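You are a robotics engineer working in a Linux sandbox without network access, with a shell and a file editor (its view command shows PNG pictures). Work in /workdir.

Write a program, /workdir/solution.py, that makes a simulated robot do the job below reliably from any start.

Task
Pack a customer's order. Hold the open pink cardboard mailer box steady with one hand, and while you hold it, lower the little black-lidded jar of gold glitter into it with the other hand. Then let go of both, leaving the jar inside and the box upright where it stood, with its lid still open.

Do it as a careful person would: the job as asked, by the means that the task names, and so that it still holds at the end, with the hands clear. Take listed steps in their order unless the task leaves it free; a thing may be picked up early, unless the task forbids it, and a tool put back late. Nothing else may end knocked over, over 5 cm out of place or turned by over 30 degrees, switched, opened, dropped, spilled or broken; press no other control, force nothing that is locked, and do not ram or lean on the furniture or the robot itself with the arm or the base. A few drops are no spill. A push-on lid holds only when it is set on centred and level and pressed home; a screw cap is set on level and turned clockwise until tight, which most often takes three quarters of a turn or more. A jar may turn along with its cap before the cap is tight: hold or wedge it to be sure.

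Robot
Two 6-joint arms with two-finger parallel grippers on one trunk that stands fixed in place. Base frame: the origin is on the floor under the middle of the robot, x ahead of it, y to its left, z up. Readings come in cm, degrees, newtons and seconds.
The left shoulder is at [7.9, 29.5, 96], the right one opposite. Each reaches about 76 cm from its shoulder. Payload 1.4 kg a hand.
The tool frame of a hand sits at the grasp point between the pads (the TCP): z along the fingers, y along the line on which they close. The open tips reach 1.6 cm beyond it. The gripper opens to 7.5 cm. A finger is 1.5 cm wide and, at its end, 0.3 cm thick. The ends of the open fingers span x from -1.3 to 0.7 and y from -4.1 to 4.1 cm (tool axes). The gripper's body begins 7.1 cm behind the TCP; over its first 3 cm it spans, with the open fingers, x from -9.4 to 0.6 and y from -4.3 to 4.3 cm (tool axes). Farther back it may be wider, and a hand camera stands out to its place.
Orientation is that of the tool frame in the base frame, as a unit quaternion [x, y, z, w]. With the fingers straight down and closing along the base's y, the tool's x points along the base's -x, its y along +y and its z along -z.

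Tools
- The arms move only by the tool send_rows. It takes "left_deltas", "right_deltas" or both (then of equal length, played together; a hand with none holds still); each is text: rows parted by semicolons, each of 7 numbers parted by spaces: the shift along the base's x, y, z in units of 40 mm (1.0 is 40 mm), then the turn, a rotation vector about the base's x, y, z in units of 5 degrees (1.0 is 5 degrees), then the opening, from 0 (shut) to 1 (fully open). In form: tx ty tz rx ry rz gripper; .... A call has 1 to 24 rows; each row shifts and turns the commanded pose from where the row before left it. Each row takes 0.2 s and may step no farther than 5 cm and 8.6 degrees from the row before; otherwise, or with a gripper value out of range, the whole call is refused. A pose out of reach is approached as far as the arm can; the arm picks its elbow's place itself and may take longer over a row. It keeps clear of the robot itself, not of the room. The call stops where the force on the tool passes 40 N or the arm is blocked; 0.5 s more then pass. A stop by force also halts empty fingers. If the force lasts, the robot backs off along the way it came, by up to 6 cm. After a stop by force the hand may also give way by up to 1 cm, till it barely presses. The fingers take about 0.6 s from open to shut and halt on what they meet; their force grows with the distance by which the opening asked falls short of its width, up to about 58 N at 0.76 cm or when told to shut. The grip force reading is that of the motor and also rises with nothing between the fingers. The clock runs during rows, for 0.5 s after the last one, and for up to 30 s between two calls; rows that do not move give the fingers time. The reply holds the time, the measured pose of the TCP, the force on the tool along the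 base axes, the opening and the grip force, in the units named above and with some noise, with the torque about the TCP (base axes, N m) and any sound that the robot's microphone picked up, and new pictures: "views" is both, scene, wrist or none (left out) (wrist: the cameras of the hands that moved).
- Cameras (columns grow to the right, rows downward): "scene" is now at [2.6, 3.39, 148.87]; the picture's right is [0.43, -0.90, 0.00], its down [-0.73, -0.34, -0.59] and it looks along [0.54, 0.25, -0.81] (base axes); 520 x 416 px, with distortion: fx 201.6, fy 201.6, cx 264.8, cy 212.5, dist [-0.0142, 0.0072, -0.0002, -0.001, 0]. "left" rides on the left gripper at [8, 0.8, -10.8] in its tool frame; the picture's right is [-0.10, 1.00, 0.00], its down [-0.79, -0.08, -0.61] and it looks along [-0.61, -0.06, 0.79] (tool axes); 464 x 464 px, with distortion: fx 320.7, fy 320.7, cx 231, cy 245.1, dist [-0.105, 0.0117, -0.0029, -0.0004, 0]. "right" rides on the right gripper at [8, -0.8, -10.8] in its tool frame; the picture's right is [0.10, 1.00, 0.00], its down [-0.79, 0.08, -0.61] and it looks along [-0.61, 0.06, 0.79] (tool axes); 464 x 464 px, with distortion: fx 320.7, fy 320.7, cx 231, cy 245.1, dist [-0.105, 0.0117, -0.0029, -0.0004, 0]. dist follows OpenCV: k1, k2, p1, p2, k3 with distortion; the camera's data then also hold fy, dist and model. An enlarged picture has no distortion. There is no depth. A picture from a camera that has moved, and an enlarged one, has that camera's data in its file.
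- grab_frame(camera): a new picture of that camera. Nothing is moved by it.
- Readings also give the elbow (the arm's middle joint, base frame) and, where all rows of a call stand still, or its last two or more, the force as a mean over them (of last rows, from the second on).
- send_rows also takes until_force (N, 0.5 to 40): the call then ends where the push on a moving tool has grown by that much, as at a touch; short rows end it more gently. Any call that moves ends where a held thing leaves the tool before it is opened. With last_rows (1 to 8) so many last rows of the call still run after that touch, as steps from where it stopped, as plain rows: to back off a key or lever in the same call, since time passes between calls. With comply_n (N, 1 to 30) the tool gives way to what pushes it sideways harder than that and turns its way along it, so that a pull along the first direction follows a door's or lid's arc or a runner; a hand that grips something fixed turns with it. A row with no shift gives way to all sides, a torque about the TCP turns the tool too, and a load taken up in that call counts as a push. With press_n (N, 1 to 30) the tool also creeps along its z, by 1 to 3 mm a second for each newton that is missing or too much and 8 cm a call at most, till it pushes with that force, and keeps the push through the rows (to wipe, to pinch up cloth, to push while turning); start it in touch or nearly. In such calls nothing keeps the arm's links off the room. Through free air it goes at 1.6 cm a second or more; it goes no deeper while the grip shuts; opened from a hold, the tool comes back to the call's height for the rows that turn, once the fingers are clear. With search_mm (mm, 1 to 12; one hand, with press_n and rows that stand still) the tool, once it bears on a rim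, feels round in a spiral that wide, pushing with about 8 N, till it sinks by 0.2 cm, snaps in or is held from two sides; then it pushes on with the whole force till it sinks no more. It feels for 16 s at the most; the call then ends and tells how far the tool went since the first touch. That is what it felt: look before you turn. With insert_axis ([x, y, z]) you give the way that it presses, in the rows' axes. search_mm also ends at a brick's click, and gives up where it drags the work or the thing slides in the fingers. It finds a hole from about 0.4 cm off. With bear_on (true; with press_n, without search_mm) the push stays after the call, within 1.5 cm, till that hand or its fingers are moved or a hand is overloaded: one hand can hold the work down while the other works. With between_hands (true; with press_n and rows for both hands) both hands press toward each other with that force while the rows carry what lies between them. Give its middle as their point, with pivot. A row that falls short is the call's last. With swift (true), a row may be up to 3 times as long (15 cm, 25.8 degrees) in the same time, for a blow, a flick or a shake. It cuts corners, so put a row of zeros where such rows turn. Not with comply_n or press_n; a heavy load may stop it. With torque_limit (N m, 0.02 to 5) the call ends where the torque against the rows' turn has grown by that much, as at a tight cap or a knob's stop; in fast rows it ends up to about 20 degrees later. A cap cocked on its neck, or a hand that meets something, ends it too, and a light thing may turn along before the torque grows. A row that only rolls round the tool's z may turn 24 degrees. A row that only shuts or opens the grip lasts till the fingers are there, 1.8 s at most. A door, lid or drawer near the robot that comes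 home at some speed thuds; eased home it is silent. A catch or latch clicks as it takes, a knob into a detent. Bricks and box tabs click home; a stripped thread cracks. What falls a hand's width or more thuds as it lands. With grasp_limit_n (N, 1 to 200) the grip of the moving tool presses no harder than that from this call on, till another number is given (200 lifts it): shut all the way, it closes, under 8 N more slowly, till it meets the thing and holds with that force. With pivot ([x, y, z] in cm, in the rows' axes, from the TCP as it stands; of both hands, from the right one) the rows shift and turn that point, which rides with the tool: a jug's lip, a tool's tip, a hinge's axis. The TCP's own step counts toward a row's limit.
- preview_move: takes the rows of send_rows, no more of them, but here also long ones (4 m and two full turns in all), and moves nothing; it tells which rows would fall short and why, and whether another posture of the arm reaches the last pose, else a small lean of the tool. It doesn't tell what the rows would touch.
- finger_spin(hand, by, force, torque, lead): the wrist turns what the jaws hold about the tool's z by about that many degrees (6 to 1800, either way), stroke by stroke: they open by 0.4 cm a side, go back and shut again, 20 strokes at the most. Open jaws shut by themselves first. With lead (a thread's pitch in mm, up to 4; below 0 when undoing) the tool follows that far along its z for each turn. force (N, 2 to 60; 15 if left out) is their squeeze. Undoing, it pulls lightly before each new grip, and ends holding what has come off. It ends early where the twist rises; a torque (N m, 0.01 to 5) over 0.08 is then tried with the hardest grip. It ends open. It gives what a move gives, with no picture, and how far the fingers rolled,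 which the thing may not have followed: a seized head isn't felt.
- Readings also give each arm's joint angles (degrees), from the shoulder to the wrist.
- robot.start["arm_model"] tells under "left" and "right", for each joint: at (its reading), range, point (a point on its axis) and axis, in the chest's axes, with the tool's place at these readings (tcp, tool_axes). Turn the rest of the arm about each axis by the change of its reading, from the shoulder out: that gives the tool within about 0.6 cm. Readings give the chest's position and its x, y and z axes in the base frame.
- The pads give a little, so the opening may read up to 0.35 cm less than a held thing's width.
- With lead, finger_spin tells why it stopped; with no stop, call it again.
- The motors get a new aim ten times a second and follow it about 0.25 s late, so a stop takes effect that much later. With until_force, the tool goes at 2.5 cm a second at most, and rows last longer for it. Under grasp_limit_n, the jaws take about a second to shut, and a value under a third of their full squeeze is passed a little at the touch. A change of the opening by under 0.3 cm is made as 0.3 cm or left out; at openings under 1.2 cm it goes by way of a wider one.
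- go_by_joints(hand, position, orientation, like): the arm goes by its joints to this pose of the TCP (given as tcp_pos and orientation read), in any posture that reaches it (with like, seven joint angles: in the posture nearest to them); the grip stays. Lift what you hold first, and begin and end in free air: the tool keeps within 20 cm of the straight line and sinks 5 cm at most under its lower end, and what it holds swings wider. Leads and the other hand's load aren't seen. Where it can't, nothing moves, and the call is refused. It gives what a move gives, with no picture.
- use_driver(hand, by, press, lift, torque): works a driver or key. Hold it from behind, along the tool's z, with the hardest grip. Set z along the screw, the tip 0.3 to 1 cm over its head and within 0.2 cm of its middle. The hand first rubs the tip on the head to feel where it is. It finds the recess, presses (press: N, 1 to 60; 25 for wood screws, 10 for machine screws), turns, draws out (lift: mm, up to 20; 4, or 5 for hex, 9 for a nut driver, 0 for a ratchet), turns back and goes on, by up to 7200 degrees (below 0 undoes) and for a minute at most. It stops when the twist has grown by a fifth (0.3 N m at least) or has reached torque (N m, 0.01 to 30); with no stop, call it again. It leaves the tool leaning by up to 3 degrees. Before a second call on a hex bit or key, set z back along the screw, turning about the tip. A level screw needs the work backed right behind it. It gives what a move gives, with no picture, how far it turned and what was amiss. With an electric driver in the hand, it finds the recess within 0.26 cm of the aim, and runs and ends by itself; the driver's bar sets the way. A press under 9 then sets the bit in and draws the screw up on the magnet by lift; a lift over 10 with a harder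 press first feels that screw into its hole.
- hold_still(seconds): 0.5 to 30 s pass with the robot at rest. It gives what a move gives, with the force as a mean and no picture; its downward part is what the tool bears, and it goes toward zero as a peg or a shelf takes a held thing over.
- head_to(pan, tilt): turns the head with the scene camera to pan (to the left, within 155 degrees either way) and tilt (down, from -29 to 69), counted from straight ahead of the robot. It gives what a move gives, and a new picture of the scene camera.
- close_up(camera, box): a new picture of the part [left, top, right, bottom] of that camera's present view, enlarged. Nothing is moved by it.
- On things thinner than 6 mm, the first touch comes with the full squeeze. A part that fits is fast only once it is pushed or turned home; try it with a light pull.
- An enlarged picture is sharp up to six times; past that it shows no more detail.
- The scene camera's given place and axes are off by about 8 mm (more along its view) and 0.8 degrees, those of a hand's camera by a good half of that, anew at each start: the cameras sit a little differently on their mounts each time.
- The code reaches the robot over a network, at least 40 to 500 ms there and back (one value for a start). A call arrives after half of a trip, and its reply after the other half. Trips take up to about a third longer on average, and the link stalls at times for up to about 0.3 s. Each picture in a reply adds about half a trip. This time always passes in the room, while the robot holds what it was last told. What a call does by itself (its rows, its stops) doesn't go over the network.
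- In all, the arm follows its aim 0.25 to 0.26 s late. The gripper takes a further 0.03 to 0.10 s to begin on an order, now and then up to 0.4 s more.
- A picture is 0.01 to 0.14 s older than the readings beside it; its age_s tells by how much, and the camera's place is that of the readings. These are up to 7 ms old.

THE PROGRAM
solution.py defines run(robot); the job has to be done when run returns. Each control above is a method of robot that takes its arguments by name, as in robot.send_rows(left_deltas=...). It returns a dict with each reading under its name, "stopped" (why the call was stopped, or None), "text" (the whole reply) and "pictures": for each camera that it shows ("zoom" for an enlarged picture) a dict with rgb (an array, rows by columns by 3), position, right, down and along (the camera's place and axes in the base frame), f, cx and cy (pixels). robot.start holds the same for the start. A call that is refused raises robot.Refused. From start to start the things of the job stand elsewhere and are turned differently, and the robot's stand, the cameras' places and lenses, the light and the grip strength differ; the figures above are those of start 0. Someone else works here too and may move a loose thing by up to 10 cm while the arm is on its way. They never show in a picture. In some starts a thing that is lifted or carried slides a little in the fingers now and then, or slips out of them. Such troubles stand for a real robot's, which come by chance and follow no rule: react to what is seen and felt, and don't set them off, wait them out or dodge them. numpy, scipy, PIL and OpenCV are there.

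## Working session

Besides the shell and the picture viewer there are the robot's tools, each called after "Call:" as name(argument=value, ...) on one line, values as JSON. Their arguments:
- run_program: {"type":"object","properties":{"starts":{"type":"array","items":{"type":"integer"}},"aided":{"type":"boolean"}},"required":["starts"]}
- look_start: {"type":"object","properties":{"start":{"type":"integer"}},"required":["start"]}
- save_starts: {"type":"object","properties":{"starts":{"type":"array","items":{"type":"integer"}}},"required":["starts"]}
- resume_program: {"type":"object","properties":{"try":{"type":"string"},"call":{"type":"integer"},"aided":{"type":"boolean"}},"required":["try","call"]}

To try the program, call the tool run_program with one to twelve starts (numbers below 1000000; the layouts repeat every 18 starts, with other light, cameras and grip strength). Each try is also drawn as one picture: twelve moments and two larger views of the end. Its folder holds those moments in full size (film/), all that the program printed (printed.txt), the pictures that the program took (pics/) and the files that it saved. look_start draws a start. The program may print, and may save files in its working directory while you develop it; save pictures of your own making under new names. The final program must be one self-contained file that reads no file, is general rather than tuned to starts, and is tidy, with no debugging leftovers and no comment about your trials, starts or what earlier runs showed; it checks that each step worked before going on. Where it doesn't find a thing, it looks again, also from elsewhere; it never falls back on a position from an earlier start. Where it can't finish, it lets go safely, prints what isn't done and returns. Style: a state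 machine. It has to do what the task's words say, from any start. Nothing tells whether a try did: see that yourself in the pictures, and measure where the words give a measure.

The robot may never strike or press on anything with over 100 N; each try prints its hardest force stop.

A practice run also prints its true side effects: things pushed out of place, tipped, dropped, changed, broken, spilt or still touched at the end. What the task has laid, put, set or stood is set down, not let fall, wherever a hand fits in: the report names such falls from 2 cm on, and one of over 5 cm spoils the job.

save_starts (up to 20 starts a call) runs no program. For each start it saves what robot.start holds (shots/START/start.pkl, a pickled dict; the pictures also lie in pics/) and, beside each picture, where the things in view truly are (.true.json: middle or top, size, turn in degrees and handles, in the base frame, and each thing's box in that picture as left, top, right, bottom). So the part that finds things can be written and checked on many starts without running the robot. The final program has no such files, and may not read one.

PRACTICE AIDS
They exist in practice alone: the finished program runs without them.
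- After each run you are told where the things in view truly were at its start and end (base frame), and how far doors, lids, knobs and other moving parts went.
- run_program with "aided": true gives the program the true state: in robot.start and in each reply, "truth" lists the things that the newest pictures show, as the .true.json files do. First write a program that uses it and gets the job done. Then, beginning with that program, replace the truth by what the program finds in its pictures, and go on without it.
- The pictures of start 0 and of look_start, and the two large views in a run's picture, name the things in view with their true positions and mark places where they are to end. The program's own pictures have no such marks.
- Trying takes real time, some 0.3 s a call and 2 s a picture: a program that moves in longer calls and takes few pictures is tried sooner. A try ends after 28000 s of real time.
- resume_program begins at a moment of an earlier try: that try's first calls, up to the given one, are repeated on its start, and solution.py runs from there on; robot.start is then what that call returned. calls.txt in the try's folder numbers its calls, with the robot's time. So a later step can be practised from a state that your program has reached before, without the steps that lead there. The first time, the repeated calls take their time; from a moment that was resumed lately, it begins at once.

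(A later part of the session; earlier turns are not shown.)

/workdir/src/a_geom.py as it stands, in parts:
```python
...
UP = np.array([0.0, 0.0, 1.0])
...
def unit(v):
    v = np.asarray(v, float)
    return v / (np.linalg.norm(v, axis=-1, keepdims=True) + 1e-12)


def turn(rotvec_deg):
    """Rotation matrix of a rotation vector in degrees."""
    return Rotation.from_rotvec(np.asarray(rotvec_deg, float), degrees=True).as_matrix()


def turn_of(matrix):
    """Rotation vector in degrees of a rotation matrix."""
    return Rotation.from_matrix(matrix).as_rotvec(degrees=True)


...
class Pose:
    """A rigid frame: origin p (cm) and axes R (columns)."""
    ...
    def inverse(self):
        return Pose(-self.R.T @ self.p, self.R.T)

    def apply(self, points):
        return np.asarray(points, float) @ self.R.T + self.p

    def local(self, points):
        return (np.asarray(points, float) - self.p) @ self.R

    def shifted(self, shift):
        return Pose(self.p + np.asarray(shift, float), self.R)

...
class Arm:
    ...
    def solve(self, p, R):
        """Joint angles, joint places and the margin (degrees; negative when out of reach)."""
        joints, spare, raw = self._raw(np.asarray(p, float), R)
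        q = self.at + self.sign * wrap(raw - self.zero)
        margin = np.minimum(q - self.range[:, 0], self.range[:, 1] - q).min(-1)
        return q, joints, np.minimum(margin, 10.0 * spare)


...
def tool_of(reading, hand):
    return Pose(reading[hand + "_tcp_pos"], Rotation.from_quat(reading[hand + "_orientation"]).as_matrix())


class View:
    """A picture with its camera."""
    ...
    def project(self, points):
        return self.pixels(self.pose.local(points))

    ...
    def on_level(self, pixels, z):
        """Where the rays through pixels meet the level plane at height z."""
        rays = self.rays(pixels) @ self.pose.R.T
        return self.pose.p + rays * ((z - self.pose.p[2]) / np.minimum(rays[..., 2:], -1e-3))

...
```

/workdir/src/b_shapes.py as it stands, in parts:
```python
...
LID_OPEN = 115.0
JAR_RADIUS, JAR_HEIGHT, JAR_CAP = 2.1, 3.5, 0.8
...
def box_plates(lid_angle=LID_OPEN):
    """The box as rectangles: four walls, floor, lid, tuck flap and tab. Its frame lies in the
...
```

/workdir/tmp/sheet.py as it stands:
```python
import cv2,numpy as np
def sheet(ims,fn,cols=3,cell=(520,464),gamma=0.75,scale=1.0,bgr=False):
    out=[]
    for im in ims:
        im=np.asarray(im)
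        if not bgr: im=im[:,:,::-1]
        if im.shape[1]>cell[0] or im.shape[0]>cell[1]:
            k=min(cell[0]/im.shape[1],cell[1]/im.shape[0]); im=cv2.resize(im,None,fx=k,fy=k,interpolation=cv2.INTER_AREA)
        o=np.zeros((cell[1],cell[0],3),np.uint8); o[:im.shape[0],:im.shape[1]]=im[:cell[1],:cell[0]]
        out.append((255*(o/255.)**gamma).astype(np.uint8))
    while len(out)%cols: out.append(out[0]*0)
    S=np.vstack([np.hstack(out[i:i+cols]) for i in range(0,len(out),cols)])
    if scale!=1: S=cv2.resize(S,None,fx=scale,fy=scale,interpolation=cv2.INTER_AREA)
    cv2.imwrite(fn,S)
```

View /workdir/tmp/a.png

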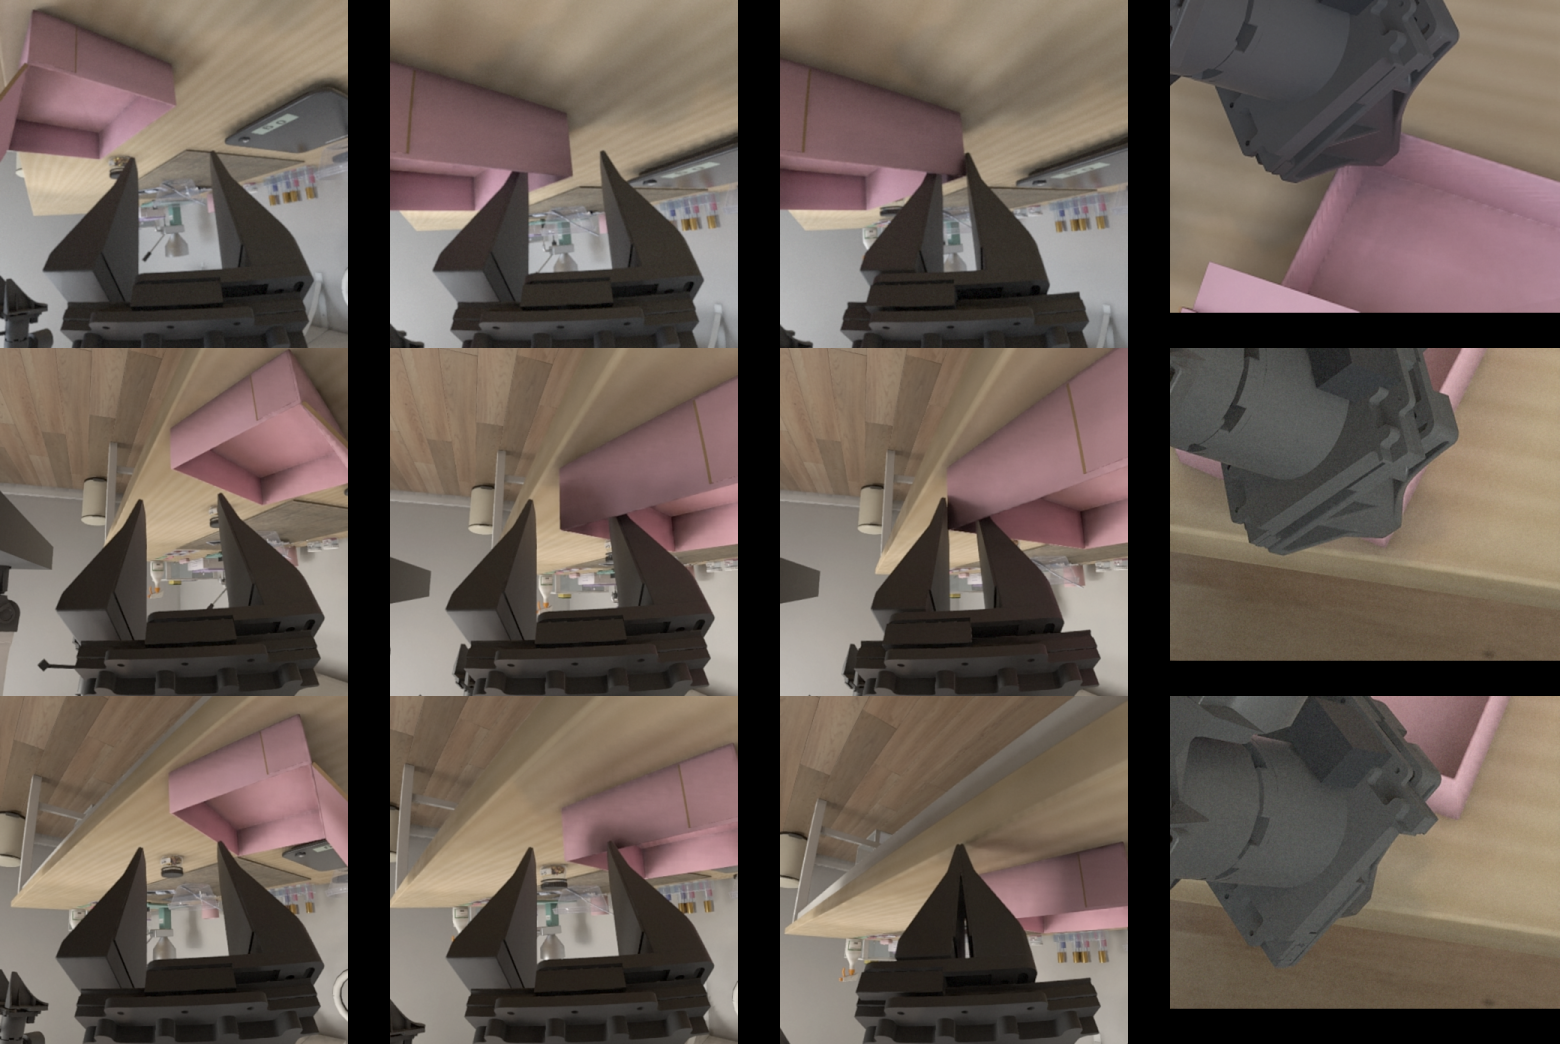

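```bash
cd /workdir
cat > src/c_vision.py <<'EOF'


# ---------------------------------------------------------------- vision

def sample(image, pixels):
    return ndimage.map_coordinates(image, [pixels[..., 1], pixels[..., 0]], order=1, mode="nearest")


def along_lines(corners, count):
    """Evenly spread points, and their directions, on the lines between successive corners."""
    a, b = np.asarray(corners[:-1], float), np.asarray(corners[1:], float)
    share = (np.arange(count) + 0.5)[None, :, None] / count
    return (a[:, None] + share * (b - a)[:, None]).reshape(-1, 3), np.repeat(unit(b - a), count, 0)


def normals_in(view, points, directions):
    """Pixels of points on edges, and the edges' normals in the picture."""
    pixels = view.project(points)
    return pixels, unit(view.project(points + 0.05 * directions) - pixels)[:, ::-1] * [1, -1]


class Colours:
    """Colour maps of a view that depend little on the light."""

    def __init__(self, view):
        logs = np.log(cv2.GaussianBlur(view.rgb.astype(np.float32), (0, 0), 0.8) + 8)
        self.light = logs.mean(2)
        self.warmth = logs[..., 0] - logs[..., 2]
        self.pinkness = logs[..., 0] + logs[..., 2] - 2 * logs[..., 1]
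        pink = (self.pinkness > 0.25) & (self.warmth > -0.05) & (self.warmth < 0.6)
        self.pink = cv2.morphologyEx(pink.astype(np.uint8), cv2.MORPH_OPEN, np.ones((2, 2), np.uint8)) > 0
        # Dark grey may be a hand in front of the box, so only the rest tells where the box is not.
        bright = self.light > np.percentile(self.light, 90) - 0.4
        self.not_box = (self.pinkness < 0.16) & ((self.warmth > 0.25) | bright)


def camera_offset(view, opening):
    """How far a hand camera sits from its given place, found from the outline of the fingers.
    The view's pose is in the tool frame. Returns the offset and the outline's contrast."""
    light = Colours(view).light
    points, outward = [], []
    for side in (-1, 1):
        corners = np.array([[-2.8, 0, -1.55], [-1.7, 0, 0.1], [-0.28, 0, 1.62], [0.7, 0.03, 1.62],
                            [0.7, 0.27, 1.6], [0.75, 0.68, -1.2], [0.7, 1.5, -3.2]])
        p, directions = along_lines((corners + [0, opening / 2, 0]) * [1, side, 1], 6)
        points.append(p)
        outward.append(side * normals_in(view, p, directions)[1])
    points, outward = np.vstack(points), np.vstack(outward)
    best, contrast = np.zeros(3), 0.0
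    for reach, count, probe in ((2.0, 21, 4.0), (0.3, 11, 2.0), (0.09, 7, 1.2)):
        steps = np.linspace(-reach, reach, count)
        offsets = best + np.stack(np.meshgrid(steps / 2, steps / 2, steps), -1).reshape(-1, 3) @ view.pose.R.T
        pixels = view.project(points[None] - offsets[:, None])
        rise = sample(light, pixels + probe * outward) - sample(light, pixels - probe * outward)
        score = np.tanh(rise / 0.4).mean(1)
        best, contrast = offsets[score.argmax()], score.max()
    return best, contrast


def nudged(pose, step, pivot):
    """The pose shifted by step[:3] and turned about the pivot by step[3:6]."""
    R = turn(step[3:6])
    return Pose(pivot + R @ (pose.p - pivot) + step[:3], R @ pose.R)


def box_silhouette(view, pose, lid_angle=LID_OPEN):
    mask = np.zeros(view.rgb.shape[:2], np.uint8)
    plates = box_plates(lid_angle)
    share = np.arange(6)[None, None, :, None] / 6
    rims = (plates[:, :, None] + share * (np.roll(plates, -1, 1) - plates)[:, :, None]).reshape(len(plates), -1, 3)
    for rim in np.round(view.project(pose.apply(rims)) * 8).astype(np.int32):
        cv2.fillPoly(mask, [rim], 1, shift=3)
    return cv2.morphologyEx(mask, cv2.MORPH_CLOSE, np.ones((3, 3), np.uint8))


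def box_overlap(colours, silhouette):
    """How well a silhouette agrees with the pink in a picture, from 0 to 1."""
    inside = silhouette > 0
    labels, _ = ndimage.label(colours.pink)
    touched = np.isin(labels, np.unique(labels[inside & colours.pink]))
    shared = np.count_nonzero(inside & colours.pink)
    return shared / (np.count_nonzero(touched) + np.count_nonzero(inside & colours.not_box) + 30.0)


def box_edge_points(lid_angle):
    edges = [along_lines(np.vstack([plate, plate[:1]]), count)
             for plate, count in zip(box_plates(lid_angle), (20, 20, 20, 20, 1, 20, 8, 3))]
    return np.vstack([e[0] for e in edges]), np.vstack([e[1] for e in edges])


def match_box_outline(view, colours, pose, lid_angle, reach):
    """Pairs the model's outline with the nearest borders of pink within `reach` pixels."""
    points, directions = box_edge_points(lid_angle)
    pixels, normals = normals_in(view, pose.apply(points), directions @ pose.R.T)
    mask = box_silhouette(view, pose, lid_angle).astype(np.float32)
    drop = sample(mask, pixels - 1.8 * normals) - sample(mask, pixels + 1.8 * normals)
    index = np.flatnonzero((np.abs(drop) > 0.9) & view.inside(pixels, 5)
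                           & (view.pose.local(pose.apply(points))[:, 2] > 3))
    pixels, normals = pixels[index], normals[index] * np.sign(drop[index])[:, None]
    steps = np.arange(-reach - 4, reach + 4.1, 0.5)
    lines = pixels[:, None] + steps[None, :, None] * normals[:, None]
    pinkness, clear = sample(colours.pinkness, lines), sample(colours.not_box.astype(np.float32), lines)
    here, beyond, middle = pinkness[:, 8:-8], pinkness[:, 9:-7], (pinkness[:, :-16] + pinkness[:, 16:]) / 2
    border = ((pinkness[:, :-16] > 0.24) & (clear[:, 16:] > 0.5) & (here >= middle) & (beyond < middle)
              & view.inside(lines[:, 16:]))
    offsets = np.where(border, steps[8:-8] + 0.5 * (here - middle) / np.maximum(here - beyond, 1e-4), np.inf)
    offsets = offsets[np.arange(len(index)), np.abs(offsets).argmin(1)] if len(index) else np.zeros(0)
    found = np.isfinite(offsets)
    return index[found], pixels[found] + offsets[found, None] * normals[found], normals[found]


def robust_step(misses, state, spread, scale):
    """One Gauss-Newton step on pixel misses, drawn toward a zero state with the given spread.
    Returns the new state and its covariance."""
    miss = misses(state)
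    slopes = np.stack([(misses(state + 0.01 * e) - miss) / 0.01 for e in np.eye(len(state))], 1)
    weight = 1 / (scale ** 2 + miss ** 2) / 4
    information = slopes.T @ (slopes * weight[:, None]) + np.diag(1 / spread ** 2)
    step = np.linalg.solve(information, slopes.T @ (weight * miss) + state / spread ** 2)
    return state - step, np.linalg.inv(information)


class BoxFit:
    """The box's pose in a view, from a guess. `spread` is how far the guess may be off:
    shifts (3), turns about the pivot (3) and the lid's angle."""

    def __init__(self, view, colours, guess, lid_angle, pivot, spread, start=None):
        spread = np.asarray(spread, float)
        state = np.zeros(7) if start is None else np.asarray(start, float)
        for reach in (60, 45, 32, 22, 15, 10, 7, 5, 4, 3):
            index, targets, normals = match_box_outline(view, colours, nudged(guess, state, pivot),
                                                        lid_angle + state[6], reach)
            points = box_edge_points(lid_angle)[0][index]
            swing = box_edge_points(lid_angle + 1.0)[0][index] - points

            def misses(s):
                seen = view.project(nudged(guess, s, pivot).apply(points + s[6] * swing))
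                return np.sum((seen - targets) * normals, 1)

            for _ in range(3):
                state, covariance = robust_step(misses, state, spread, reach / 5)
        self.pose, self.lid_angle = nudged(guess, state, pivot), lid_angle + state[6]
        self.edges = int(np.sum(np.abs(misses(state)) < 1.5))
        self.doubt = float(np.sqrt(np.trace(covariance[:3, :3])))
        self.overlap = box_overlap(colours, box_silhouette(view, self.pose, self.lid_angle))
        self.good = self.overlap > 0.88 and self.edges >= 40 and self.edges > 0.6 * len(index)


def pink_places(view, table):
    """Places on the table with a patch of pink of about the box's size, best first."""
    count, _, stats, centres = cv2.connectedComponentsWithStats(Colours(view).pink.astype(np.uint8))
    places = []
    for stat, centre in zip(stats[1:], centres[1:]):
        place = view.on_level(centre, table + 4)
        area = stat[cv2.CC_STAT_AREA] * (view.pose.local(place)[2] / view.f[0]) ** 2
        if 50 < area < 600 and np.linalg.norm(place[:2]) < 90:
            places.append((abs(np.log(area / 250)), place))
    return [place for _, place in sorted(places, key=lambda entry: entry[0])]


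def find_box(view, place):
    """Fits the box, turned any way, to the pink patch near a place in an enlarged scene view."""
    colours = Colours(view)
    labels, count = ndimage.label(colours.pink)
    if not count:
        return None
    rows, columns = np.nonzero(labels == 1 + np.bincount(labels.ravel())[1:].argmax())
    middle, table = np.array([columns.mean(), rows.mean()]), place[2] - 4
    guesses = []
    for yaw in range(-180, 180, 10):
        pose = Pose([*place[:2], table], turn([0, 0, yaw]))
        for _ in range(2):
            m = cv2.moments(box_silhouette(view, pose), True)
            drawn = np.array([m["m10"], m["m01"]]) / max(m["m00"], 1)
            pose = pose.shifted(view.on_level(middle, place[2]) - view.on_level(drawn, place[2]))
        mask = box_silhouette(view, pose) > 0
        guesses.append((np.sum(mask & colours.pink) / np.sum(mask | colours.pink), pose))
    guesses.sort(key=lambda entry: -entry[0])
    fits = [BoxFit(view, colours, pose, LID_OPEN, pose.p, [3, 3, 2, 0.6, 0.6, 15, 2]) for _, pose in guesses[:5]]
    return max(fits, key=lambda fit: fit.overlap)


def cap_places(view, centre, reach, table):
    """Places on the table, near a centre, that look like a small dark round cap; best first."""
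    light = Colours(view).light
    steps = np.arange(-reach, reach + 0.01, 0.5)
    grid = np.stack(np.meshgrid(centre[0] + steps, centre[1] + steps, [table + JAR_HEIGHT], indexing="ij"), -1)[:, :, 0]
    toward = unit((view.pose.p - grid) * [1, 1, 0])
    across = np.cross(UP, toward)

    def ring(radius, angles, drop=0.0):
        return np.stack([sample(light, view.project(
            grid + radius * (np.cos(a) * toward + np.sin(a) * across) - drop * UP)) for a in np.radians(angles)])

    cap = np.sort(np.concatenate([ring(0, [0]), ring(1.5, range(0, 360, 45))]), 0)[-2]
    around = np.concatenate([ring(2.9, range(90, 271, 30)), ring(JAR_RADIUS, (-40, 0, 40), 2.6)])
    score = np.where(view.inside(view.project(grid), 4), np.sort(around, 0)[2:5].mean(0) - cap, 0)
    peaks = (score == ndimage.maximum_filter(score, 9)) & (score > 0.35)
    order = np.argsort(-score[peaks])
    return list(grid[peaks][order] - JAR_HEIGHT * UP)


class JarFit:
    """The foot of the upright jar in a view, from the outline of its black cap."""

    def __init__(self, view, guess, height_spread):
        colours = Colours(view)
        spread, state = np.array([2.0, 2.0, height_spread]), np.zeros(3)
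        toward = unit((view.pose.p - guess) * [1, 1, 0])
        across = np.cross(UP, toward)
        distance = np.linalg.norm((view.pose.p - guess)[:2])
        size = JAR_RADIUS * view.f[0] / np.linalg.norm(view.pose.p - guess)
        graze = np.arccos(min(JAR_RADIUS / max(distance, 1e-3), 1.0))
        angles = np.linspace(graze, 2 * np.pi - graze, 25)[:, None]
        rim = JAR_RADIUS * (np.cos(angles) * toward + np.sin(angles) * across) + JAR_HEIGHT * UP
        points, directions = along_lines(np.vstack([rim[:1] - 0.6 * UP, rim, rim[-1:] - 0.6 * UP]), 2)
        for share in (0.45, 0.3, 0.15, 0.08):
            pixels, normals = normals_in(view, guess + state + points, directions)
            middle = view.project(guess + state + (JAR_HEIGHT - 0.4) * UP)
            normals *= np.sign(np.sum(normals * (pixels - middle), 1))[:, None]
            reach = max(share * size, 2.5)
            steps = np.arange(-reach - 1.5, reach + 1.6, 0.25)
            level = np.exp(sample(colours.light, pixels[:, None] + steps[None, :, None] * normals[:, None]))
            rise = (level[:, 12:] - level[:, :-12]) / level.min(1, keepdims=True)
            found = rise.max(1) > 0.3
            targets = pixels + steps[6:-6][rise.argmax(1), None] * normals

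            def misses(s):
                return np.sum((view.project(guess + s + points) - targets) * normals, 1)[found]

            for _ in range(3):
                state, covariance = robust_step(misses, state, spread, reach / 5)
        self.foot = guess + state
        self.share = float(np.sum(np.abs(misses(state)) < 1.2)) / len(points)
        self.doubt = float(np.sqrt(np.trace(covariance)))
        a, h = (g.reshape(-1, 1) for g in np.meshgrid(np.radians(np.arange(-70, 71, 5)), np.arange(0.3, 2.6, 0.1)))
        body = view.project(self.foot + JAR_RADIUS * (np.cos(a) * toward + np.sin(a) * across) + h * UP)
        top = view.project(self.foot + 0.6 * (rim - JAR_HEIGHT * UP) + JAR_HEIGHT * UP)
        self.darkness = float(np.percentile(sample(colours.light, body), 85) - np.median(sample(colours.light, top)))
        self.gold = float(np.percentile(sample(colours.warmth, body), 95) - np.median(sample(colours.warmth, top)))
        self.good = self.share > 0.6 and self.darkness > 0.4 and self.gold > 0.25
EOF
cat > tmp/lib.py <<'EOF'
import sys,pickle,json,time,glob,os
sys.path.insert(0,'/workdir/tmp')
for _f in sorted(glob.glob('/workdir/src/[a-f]_*.py')): exec(compile(open(_f).read(),_f,'exec'))
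from sheet import sheet
np.set_printoptions(precision=2,suppress=True,linewidth=200)
LAY=json.load(open('/workdir/tmp/layouts.json'))
def shot(s): return pickle.load(open(f'/workdir/shots/{s}/start.pkl','rb'))
def trueB(s): x,y,yaw=LAY[s%18][:3]; return Pose([x,y,76],turn([0,0,yaw]))
def draw_box(v,B,lid=115,col=(0,255,0),im=None):
    im=v.rgb.copy() if im is None else im
    for q in v.project(B.apply(box_edge_points(lid)[0])):
        if abs(q).max()<5000: cv2.circle(im,tuple(np.round(q).astype(int)),1,col,-1)
    return im
EOF
cat > tmp/t9.py <<'EOF'
exec(open('/workdir/tmp/lib.py').read())
O=[]
for s in range(18):
    d=shot(s)
    for h in ('left','right'):
        v=View(d['pictures'][h]); T=tool_of(d,h); v.pose=T.inverse()@v.pose; t=time.time()
        o,c=camera_offset(v,7.5); t1=time.time()-t; O.append(o@v.pose.R); v.pose=T@v.pose.shifted(o); B=trueB(s); t=time.time()
        f=BoxFit(v,Colours(v),B,115,T.p,[1.5,1.5,1.5,4,4,4,.3]); t2=time.time()-t
        Re=B.R@f.pose.R.T; dd=B.p+Re@(T.p-f.pose.p)-T.p
        txt=''
        if h=='right':
            J=np.r_[LAY[s][3:],76.]; P=cap_places(v,J,12,76); fs=[JarFit(v,p,1.5) for p in P[:3]]
            txt=' '.join('%s%s sh%.2f dk%.2f g%.2f'%('+' if j.good else '-',j.foot-J,j.share,j.darkness,j.gold) for j in fs[:2])
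        print(s,h[0],O[-1],'%.2f'%c,'|',f.good,'%.2f %d %.2f'%(f.overlap,f.edges,f.doubt),dd,turn_of(Re).round(1),txt)
print(np.mean(O,0),np.std(O,0),t1,t2)
EOF
python3 tmp/t9.py | sed 's/  */ /g'
```

```text
0 l [ 0.09 -0.09 0.82] 0.82 | True 0.99 136 0.33 [0.2 0.14 0.07] [ 1.8 -0.4 1.2] 
0 r [0.2 0.23 0.11] 0.87 | False 0.99 38 1.27 [ 0. -1.01 -0.42] [-2.4 2.6 -3.1] +[2.01 2.97 0.55] sh1.00 dk1.19 g0.37
1 l [0.03 0.27 0.12] 0.80 | False 0.98 39 1.62 [-0.12 -0.13 0.12] [-0.6 -0.4 0.9] 
1 r [-0.1 -0.46 0.56] 0.89 | True 0.98 156 0.41 [ 0.2 -0.29 -0.03] [-2.2 -0.8 -0.5] +[-0.02 1.32 -0.91] sh1.00 dk1.24 g0.36 -[-9.5 -8.55 -1.44] sh0.38 dk1.19 g0.21
2 l [-0.43 0.34 -0.11] 0.80 | True 0.96 174 0.20 [-0.03 -0.01 0.11] [-0.2 0.3 3. ] 
2 r [-0.15 -0.41 -0.03] 0.80 | True 0.98 132 0.61 [-0.17 0.7 -0.07] [-0.3 -1.9 -1.2] +[-0.6 -0.14 -0.72] sh1.00 dk1.13 g0.35
3 l [ 0.29 0.33 -1.43] 0.82 | True 0.99 123 0.49 [ 0.25 -0.31 0.54] [ 0.2 0.1 -0.4] 
3 r [-0. 0.18 -1.04] 0.80 | True 0.98 79 1.69 [-0.19 -0.09 -0.51] [ 0.5 -1. 0.1] +[ 0.25 -0.12 -0.71] sh1.00 dk1.25 g0.36
4 l [-0.57 -0.41 0.4 ] 0.77 | True 0.97 150 0.25 [-0. -0.14 0.12] [-1.5 -3.6 3.5] 
4 r [ 0.07 0.03 -0.63] 0.89 | False 0.88 70 0.88 [ 0.85 -0.62 -0.73] [-2.3 -0.2 0.1] +[ 0.37 1.88 -0.76] sh1.00 dk1.10 g0.35
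5 l [-0.3 0.09 0.31] 0.90 | True 0.99 214 0.38 [0.22 0.08 0.29] [ 2. 1.1 -0.5] 
5 r [-0.13 -0.23 0.86] 0.86 | True 0.98 157 0.53 [-0.44 1.32 0.25] [ 3.2 -1.7 1.6] +[-0.22 -3.35 -1.21] sh1.00 dk1.17 g0.35
6 l [-0.33 -0.89 -0.57] 0.80 | True 0.98 143 0.45 [ 0.02 0.4 -0.06] [-1.9 -2. 1.7] 
6 r [-0.18 0.5 -0.4 ] 0.91 | True 0.96 70 1.50 [ 0.42 -0.07 -0.03] [-1.8 -2.3 1.1] +[-1.56 0.2 -1.11] sh1.00 dk1.13 g0.34
7 l [ 0.12 -0.14 0.36] 0.88 | True 0.89 162 0.24 [ 0.12 -0.66 0.28] [-2.2 -0.9 1.3] 
7 r [-0.21 0.16 -0.61] 0.88 | False 0.86 84 1.16 [ 0.24 0.12 -0.04] [ 1.7 -0.8 -2.4] +[-0.72 0.38 -0.88] sh1.00 dk1.10 g0.35
8 l [-0.2 -0.17 0.05] 0.75 | False 0.88 167 0.27 [0.23 0.27 0.2 ] [0.7 2.1 1. ] 
8 r [-0.06 -0.04 0.85] 0.90 | True 0.93 141 0.29 [ 0.65 -0.22 0.16] [-1.6 1.2 -1.2] +[ 0.52 1.63 -0.35] sh1.00 dk1.16 g0.36
9 l [ 0.05 -0.01 0.02] 0.69 | True 0.99 94 0.12 [ 0.07 -0.22 0.16] [-1.9 0.6 -1.4] 
9 r [ 0.13 0.42 -0.12] 0.84 | True 0.99 58 0.67 [ 0.48 -0.79 -0.32] [ 0.3 3.3 -4.7] +[1.43 2.35 0.23] sh1.00 dk1.11 g0.40 -[-2.83 -9.76 1.82] sh0.27 dk1.31 g0.14
10 l [-0.12 0.03 1.05] 0.84 | True 0.97 119 0.25 [-0.01 -0.39 -0.13] [ 0.7 -1.4 -0.4] 
10 r [ 0.3 -0.04 0.37] 0.87 | True 0.97 209 0.38 [-0.12 0.68 -0.2 ] [ 1.3 -1.1 4.2] +[-0.08 -3.11 -0.77] sh1.00 dk1.18 g0.36 -[ -9.04 -12.49 -0.87] sh0.40 dk1.14 g0.22
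11 l [ 0. -0.12 0.88] 0.84 | True 0.99 128 0.54 [0.26 0.24 0.2 ] [ 3. -0.2 2.2] 
11 r [-0.03 -0.27 0.08] 0.87 | True 0.95 142 0.68 [ 0.39 -0.14 -0.1 ] [-1.8 0.5 3.9] +[ 0.55 -1.02 -0.46] sh1.00 dk1.10 g0.34
12 l [-0.14 0.11 -0.55] 0.83 | True 0.99 135 0.15 [0.2 0.55 0.08] [-1.7 3.1 0.3] 
12 r [-0.15 -0.57 1.17] 0.82 | True 0.98 181 0.35 [0.03 0.3 0.35] [-1. 0.2 -0.6] +[ 0.42 0.24 -0.85] sh1.00 dk1.14 g0.33
13 l [-0.16 -0.19 -0.79] 0.69 | True 0.99 164 0.48 [ 0.31 -0.24 0.21] [-0.3 -1.1 -5.9] 
13 r [-0.18 -0.06 0.16] 0.85 | True 0.98 43 0.84 [ 0.62 -1.42 -0.54] [-3.6 2.8 3.2] +[1.2 1.47 0.51] sh1.00 dk1.17 g0.35
14 l [-0.41 0.12 -0.6 ] 0.90 | True 0.99 76 1.59 [-0.49 -0.3 -0.14] [-2.6 0.5 -1.3] 
14 r [-0.3 -0.7 0.08] 0.85 | True 0.95 124 0.72 [ 0.35 -1.04 0.06] [-1.5 4.5 -2. ] +[3.5 2.99 0.48] sh1.00 dk1.14 g0.34 -[-10.98 10.43 1.27] sh0.31 dk0.79 g0.25
15 l [ 0.09 0.42 -0.03] 0.83 | True 0.98 127 0.37 [ 0.13 -0.02 -0.21] [ 0.8 -2.5 0.1] 
15 r [-0.17 0.06 0.48] 0.87 | True 0.98 74 0.74 [ 0.28 -0.96 -0.08] [-2.8 3.4 2.6] +[1.96 1.29 0.1 ] sh1.00 dk1.10 g0.38
16 l [-0.41 0.43 0.11] 0.72 | True 0.95 177 0.16 [ 0.33 0.12 -0.09] [1.2 0.9 4.3] 
16 r [ 0.39 0.2 -0.77] 0.76 | True 0.99 78 1.17 [ 0.27 -0.39 -0.58] [ 2.6 -1.4 1.1] -[-0.23 -0.79 -0.63] sh1.00 dk1.23 g0.22
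17 l [ 0.22 0.39 -0.29] 0.91 | True 0.95 182 0.17 [0.4 0.23 0.32] [ 0.3 2.7 -1.5] 
17 r [-0.43 -0.33 -0.14] 0.85 | True 0.98 71 1.19 [ 0.37 -0.84 0.08] [-0.8 3.2 0.6] +[ 2.14 0.65 -0.12] sh1.00 dk1.20 g0.35
[-0.09 -0.02 0.02] [0.22 0.33 0.6 ] 0.11808657646179199 0.05005168914794922
```

```bash
cd /workdir && cat src/a_geom.py src/b_shapes.py
```

```text
import cv2
import numpy as np
from scipy import ndimage
from scipy.spatial.transform import Rotation

UP = np.array([0.0, 0.0, 1.0])


# ---------------------------------------------------------------- geometry

def unit(v):
    v = np.asarray(v, float)
    return v / (np.linalg.norm(v, axis=-1, keepdims=True) + 1e-12)


def turn(rotvec_deg):
    """Rotation matrix of a rotation vector in degrees."""
    return Rotation.from_rotvec(np.asarray(rotvec_deg, float), degrees=True).as_matrix()


def turn_of(matrix):
    """Rotation vector in degrees of a rotation matrix."""
    return Rotation.from_matrix(matrix).as_rotvec(degrees=True)


def wrap(deg):
    return (deg + 180.0) % 360.0 - 180.0


class Pose:
    """A rigid frame: origin p (cm) and axes R (columns)."""

    def __init__(self, p, R):
        self.p = np.asarray(p, float)
        self.R = np.asarray(R, float)

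    def __matmul__(self, other):
        return Pose(self.p + self.R @ other.p, self.R @ other.R)

    def inverse(self):
        return Pose(-self.R.T @ self.p, self.R.T)

    def apply(self, points):
        return np.asarray(points, float) @ self.R.T + self.p

    def local(self, points):
        return (np.asarray(points, float) - self.p) @ self.R

    def shifted(self, shift):
        return Pose(self.p + np.asarray(shift, float), self.R)

    def toward(self, other, share):
        return Pose(self.p + share * (other.p - self.p),
                    turn(share * turn_of(other.R @ self.R.T)) @ self.R)

    def gap(self, other):
        """Distance (cm) and angle (degrees) to another pose."""
        return np.linalg.norm(other.p - self.p), np.linalg.norm(turn_of(other.R @ self.R.T))

    @property
    def yaw(self):
        return np.degrees(np.arctan2(self.R[1, 0], self.R[0, 0]))


def tool_axes(heading, lean):
    """Tool axes with a level closing line. The fingers lean by `lean` degrees from
    straight down toward `heading`; the hand camera is on the side they lean away from."""
    h, t = np.broadcast_arrays(np.radians(heading), np.radians(lean))
    z = np.stack([np.cos(h) * np.sin(t), np.sin(h) * np.sin(t), -np.cos(t)], -1)
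    y = np.stack([-np.sin(h), np.cos(h), np.zeros_like(h)], -1)
    return np.stack([np.cross(y, z), y, z], -1)


class Arm:
    """Closed-form inverse kinematics of one arm, built from the robot's arm model."""

    def __init__(self, model, chest):
        used = [0, 1, 3, 4, 5, 6]
        self.at = np.array(model["at"], float)[used]
        self.range = np.array(model["range"], float)[used]
        point = chest.apply(np.array(model["point"], float)[used])
        axis = unit(np.array(model["axis"], float)[used] @ chest.R.T)
        tool = Pose(chest.apply(model["tcp"]), chest.R @ np.array(model["tool_axes"], float).T)
        wrist = point[4] + axis[4] * np.dot(point[5] - point[4], axis[4])
        self.base, self.height = point[0], point[1, 2]
        self.wrist_in_tool = tool.local(wrist)
        out = unit((wrist - self.base) * [1, 1, 0])
        side = np.cross(UP, out)
        self.offset = np.dot(point[1] - self.base, out)
        self.links = np.linalg.norm([point[2] - point[1], point[3] - point[2], wrist - point[3]], axis=1)
        _, _, raw = self._raw(tool.p, tool.R)
        across = np.cross(side, unit(wrist - point[3]))
        signs = [axis[0] @ UP, axis[1] @ side, axis[2] @ side, axis[3] @ side,
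                 -axis[4] @ across, axis[5] @ tool.R[:, 2]]
        self.sign = np.sign(signs)
        self.zero = raw

    def _raw(self, p, R):
        """Joint places, spare stretch (cm) and geometric joint angles for tool poses."""
        wrist = p + R @ self.wrist_in_tool
        out = unit((wrist - self.base) * [1, 1, 0])
        side = np.cross(UP, out)
        x, z = R[..., 0], R[..., 2]
        swing = np.sum(z * side, -1)
        along = unit(z - swing[..., None] * side)
        pitch_joint = wrist - self.links[2] * along
        r = np.sum((pitch_joint - self.base) * out, -1) - self.offset
        h = pitch_joint[..., 2] - self.height
        a, b, d = self.links[0], self.links[1], np.hypot(r, h)
        bend = np.arccos(np.clip((d * d - a * a - b * b) / (2 * a * b), -1, 1))
        upper = np.arctan2(r, h) - np.arctan2(b * np.sin(bend), a + b * np.cos(bend))
        last = np.arctan2(np.sum(along * out, -1), along[..., 2])
        across = np.cross(side, along)
        roll = np.arctan2(np.sum(x * np.cross(z, across), -1), np.sum(x * across, -1))
        angles = np.stack([np.arctan2(out[..., 1], out[..., 0]), upper, bend, last - upper - bend,
                           np.arcsin(np.clip(swing, -1, 1)), roll], -1)
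        shoulder = self.base * [1, 1, 0] + self.offset * out + self.height * UP
        elbow = shoulder + a * (np.sin(upper)[..., None] * out + np.cos(upper)[..., None] * UP)
        return np.stack([shoulder, elbow, pitch_joint, wrist], -2), a + b - d, np.degrees(angles)

    def solve(self, p, R):
        """Joint angles, joint places and the margin (degrees; negative when out of reach)."""
        joints, spare, raw = self._raw(np.asarray(p, float), R)
        q = self.at + self.sign * wrap(raw - self.zero)
        margin = np.minimum(q - self.range[:, 0], self.range[:, 1] - q).min(-1)
        return q, joints, np.minimum(margin, 10.0 * spare)


def chest_of(reading):
    return Pose(reading["chest position"], np.array(reading["chest axes"], float).T)


def tool_of(reading, hand):
    return Pose(reading[hand + "_tcp_pos"], Rotation.from_quat(reading[hand + "_orientation"]).as_matrix())


class View:
    """A picture with its camera."""

    def __init__(self, picture):
        self.rgb = np.asarray(picture["rgb"])
        axes = np.column_stack([picture["right"], picture["down"], picture["along"]])
        self.pose = Pose(picture["position"], Rotation.from_matrix(axes).as_matrix())
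        self.f = np.array([picture["f"], picture.get("fy", picture["f"])], float)
        self.centre = np.array([picture["cx"], picture["cy"]], float)
        self.dist = np.array(picture.get("dist", np.zeros(5)), float)
        self.size = np.array(self.rgb.shape[1::-1])

    def _distort(self, xy):
        k1, k2, p1, p2, k3 = self.dist
        x, y = xy[..., 0], xy[..., 1]
        r2 = np.minimum(x * x + y * y, 4.0)
        gain = 1 + r2 * (k1 + r2 * (k2 + r2 * k3))
        return np.stack([x * gain + 2 * p1 * x * y + p2 * (r2 + 2 * x * x),
                         y * gain + p1 * (r2 + 2 * y * y) + 2 * p2 * x * y], -1)

    def pixels(self, in_camera):
        """Pixels of points given in the camera's frame."""
        xy = in_camera[..., :2] / np.maximum(in_camera[..., 2:], 0.5)
        return self._distort(xy) * self.f + self.centre

    def project(self, points):
        return self.pixels(self.pose.local(points))

    def rays(self, pixels):
        """Directions in the camera's frame (z = 1) through pixels."""
        aim = (np.asarray(pixels, float) - self.centre) / self.f
        xy = aim.copy()
        for _ in range(10):
            xy += aim - self._distort(xy)
        return np.concatenate([xy, np.ones_like(xy[..., :1])], -1)

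    def on_level(self, pixels, z):
        """Where the rays through pixels meet the level plane at height z."""
        rays = self.rays(pixels) @ self.pose.R.T
        return self.pose.p + rays * ((z - self.pose.p[2]) / np.minimum(rays[..., 2:], -1e-3))

    def inside(self, pixels, border=0):
        return np.all((pixels >= border) & (pixels <= self.size - 1 - border), -1)


# ---------------------------------------------------------------- shapes (cm)

TABLE_Z = 76.0
BOX_DEPTH, BOX_WIDTH, BOX_RIM, BOX_FLOOR = 5.47, 8.0, 3.9, 0.2   # half depth, half width, heights
LID_OPEN = 115.0
JAR_RADIUS, JAR_HEIGHT, JAR_CAP = 2.1, 3.5, 0.8
FULL_OPENING = 7.5


def box_plates(lid_angle=LID_OPEN):
    """The box as rectangles: four walls, floor, lid, tuck flap and tab. Its frame lies in the
    middle of its underside, with x toward the front wall and y along the hinge."""
    a = np.radians(lid_angle)
    along, inward = np.array([np.cos(a), 0, np.sin(a)]), np.array([np.sin(a), 0, -np.cos(a)])
    hinge = np.array([-5.44, 0.0, 4.0])

    def strip(start, end, half):
        side = np.array([0.0, half, 0.0])
        return [start - side, start + side, end + side, end - side]

    floor = np.array([[1, 1, 0], [-1, 1, 0], [-1, -1, 0], [1, -1, 0]]) * [BOX_DEPTH, BOX_WIDTH, 0]
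    walls = [[p, q, q + BOX_RIM * UP, p + BOX_RIM * UP] for p, q in zip(floor, np.roll(floor, -1, 0))]
    return np.array(walls + [floor, strip(hinge, hinge + 11.1 * along, 7.91),
                             strip(hinge + 10.8 * along, hinge + 10.8 * along + 2.1 * inward, 7.59),
                             strip(hinge + 10.8 * along, hinge + 12.3 * along, 1.66)])


def upright(x, y, yaw):
    """The pose of a thing standing on the table."""
    return Pose([x, y, TABLE_Z], turn([0, 0, yaw]))


def hand_spheres(opening):
    """Spheres (x, y, z, radius; tool frame) that cover a hand: fingers, slide, motor, camera."""
    spheres = []
    for z, back, thickness in ((1.3, -0.7, 0.5), (0.2, -1.9, 0.7), (-1.0, -3.0, 0.9), (-2.4, -4.3, 1.4),
                               (-4.0, -6.0, 2.0), (-5.8, -9.1, 2.5)):
        r = thickness / 2
        count = int(np.ceil((0.8 - back - thickness) / (1.0 + r))) + 1
        spheres += [(x, side * (opening / 2 + r), z, r)
                    for x in np.linspace(back + r, 0.8 - r, count) for side in (-1, 1)]
    spheres += [(x, y, -7.5, 1.3) for x in np.linspace(-8.1, -0.4, 4) for y in (-3.3, -1.1, 1.1, 3.3)]
    spheres += [(-4.4, 0, z, 3.0) for z in (-10.0, -12.2, -14.4, -16.6)] + [(-7.8, 0, -9.8, 1.8)]
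    spheres += [(x, 0, -12.1, 0.9) for x in (0.0, 2.0, 4.0, 6.0)] + [(9.1, 0, -11.9, 1.9)]
    return np.array(spheres)


def jar_spheres():
    """Spheres that cover an upright jar, about its middle."""
    a = np.radians(np.arange(0, 360, 45))
    return np.array([((JAR_RADIUS - 0.5) * np.cos(t), (JAR_RADIUS - 0.5) * np.sin(t), z, 0.6)
                     for t in a for z in (0.55 - JAR_HEIGHT / 2, JAR_HEIGHT / 2 - 0.55)])
```

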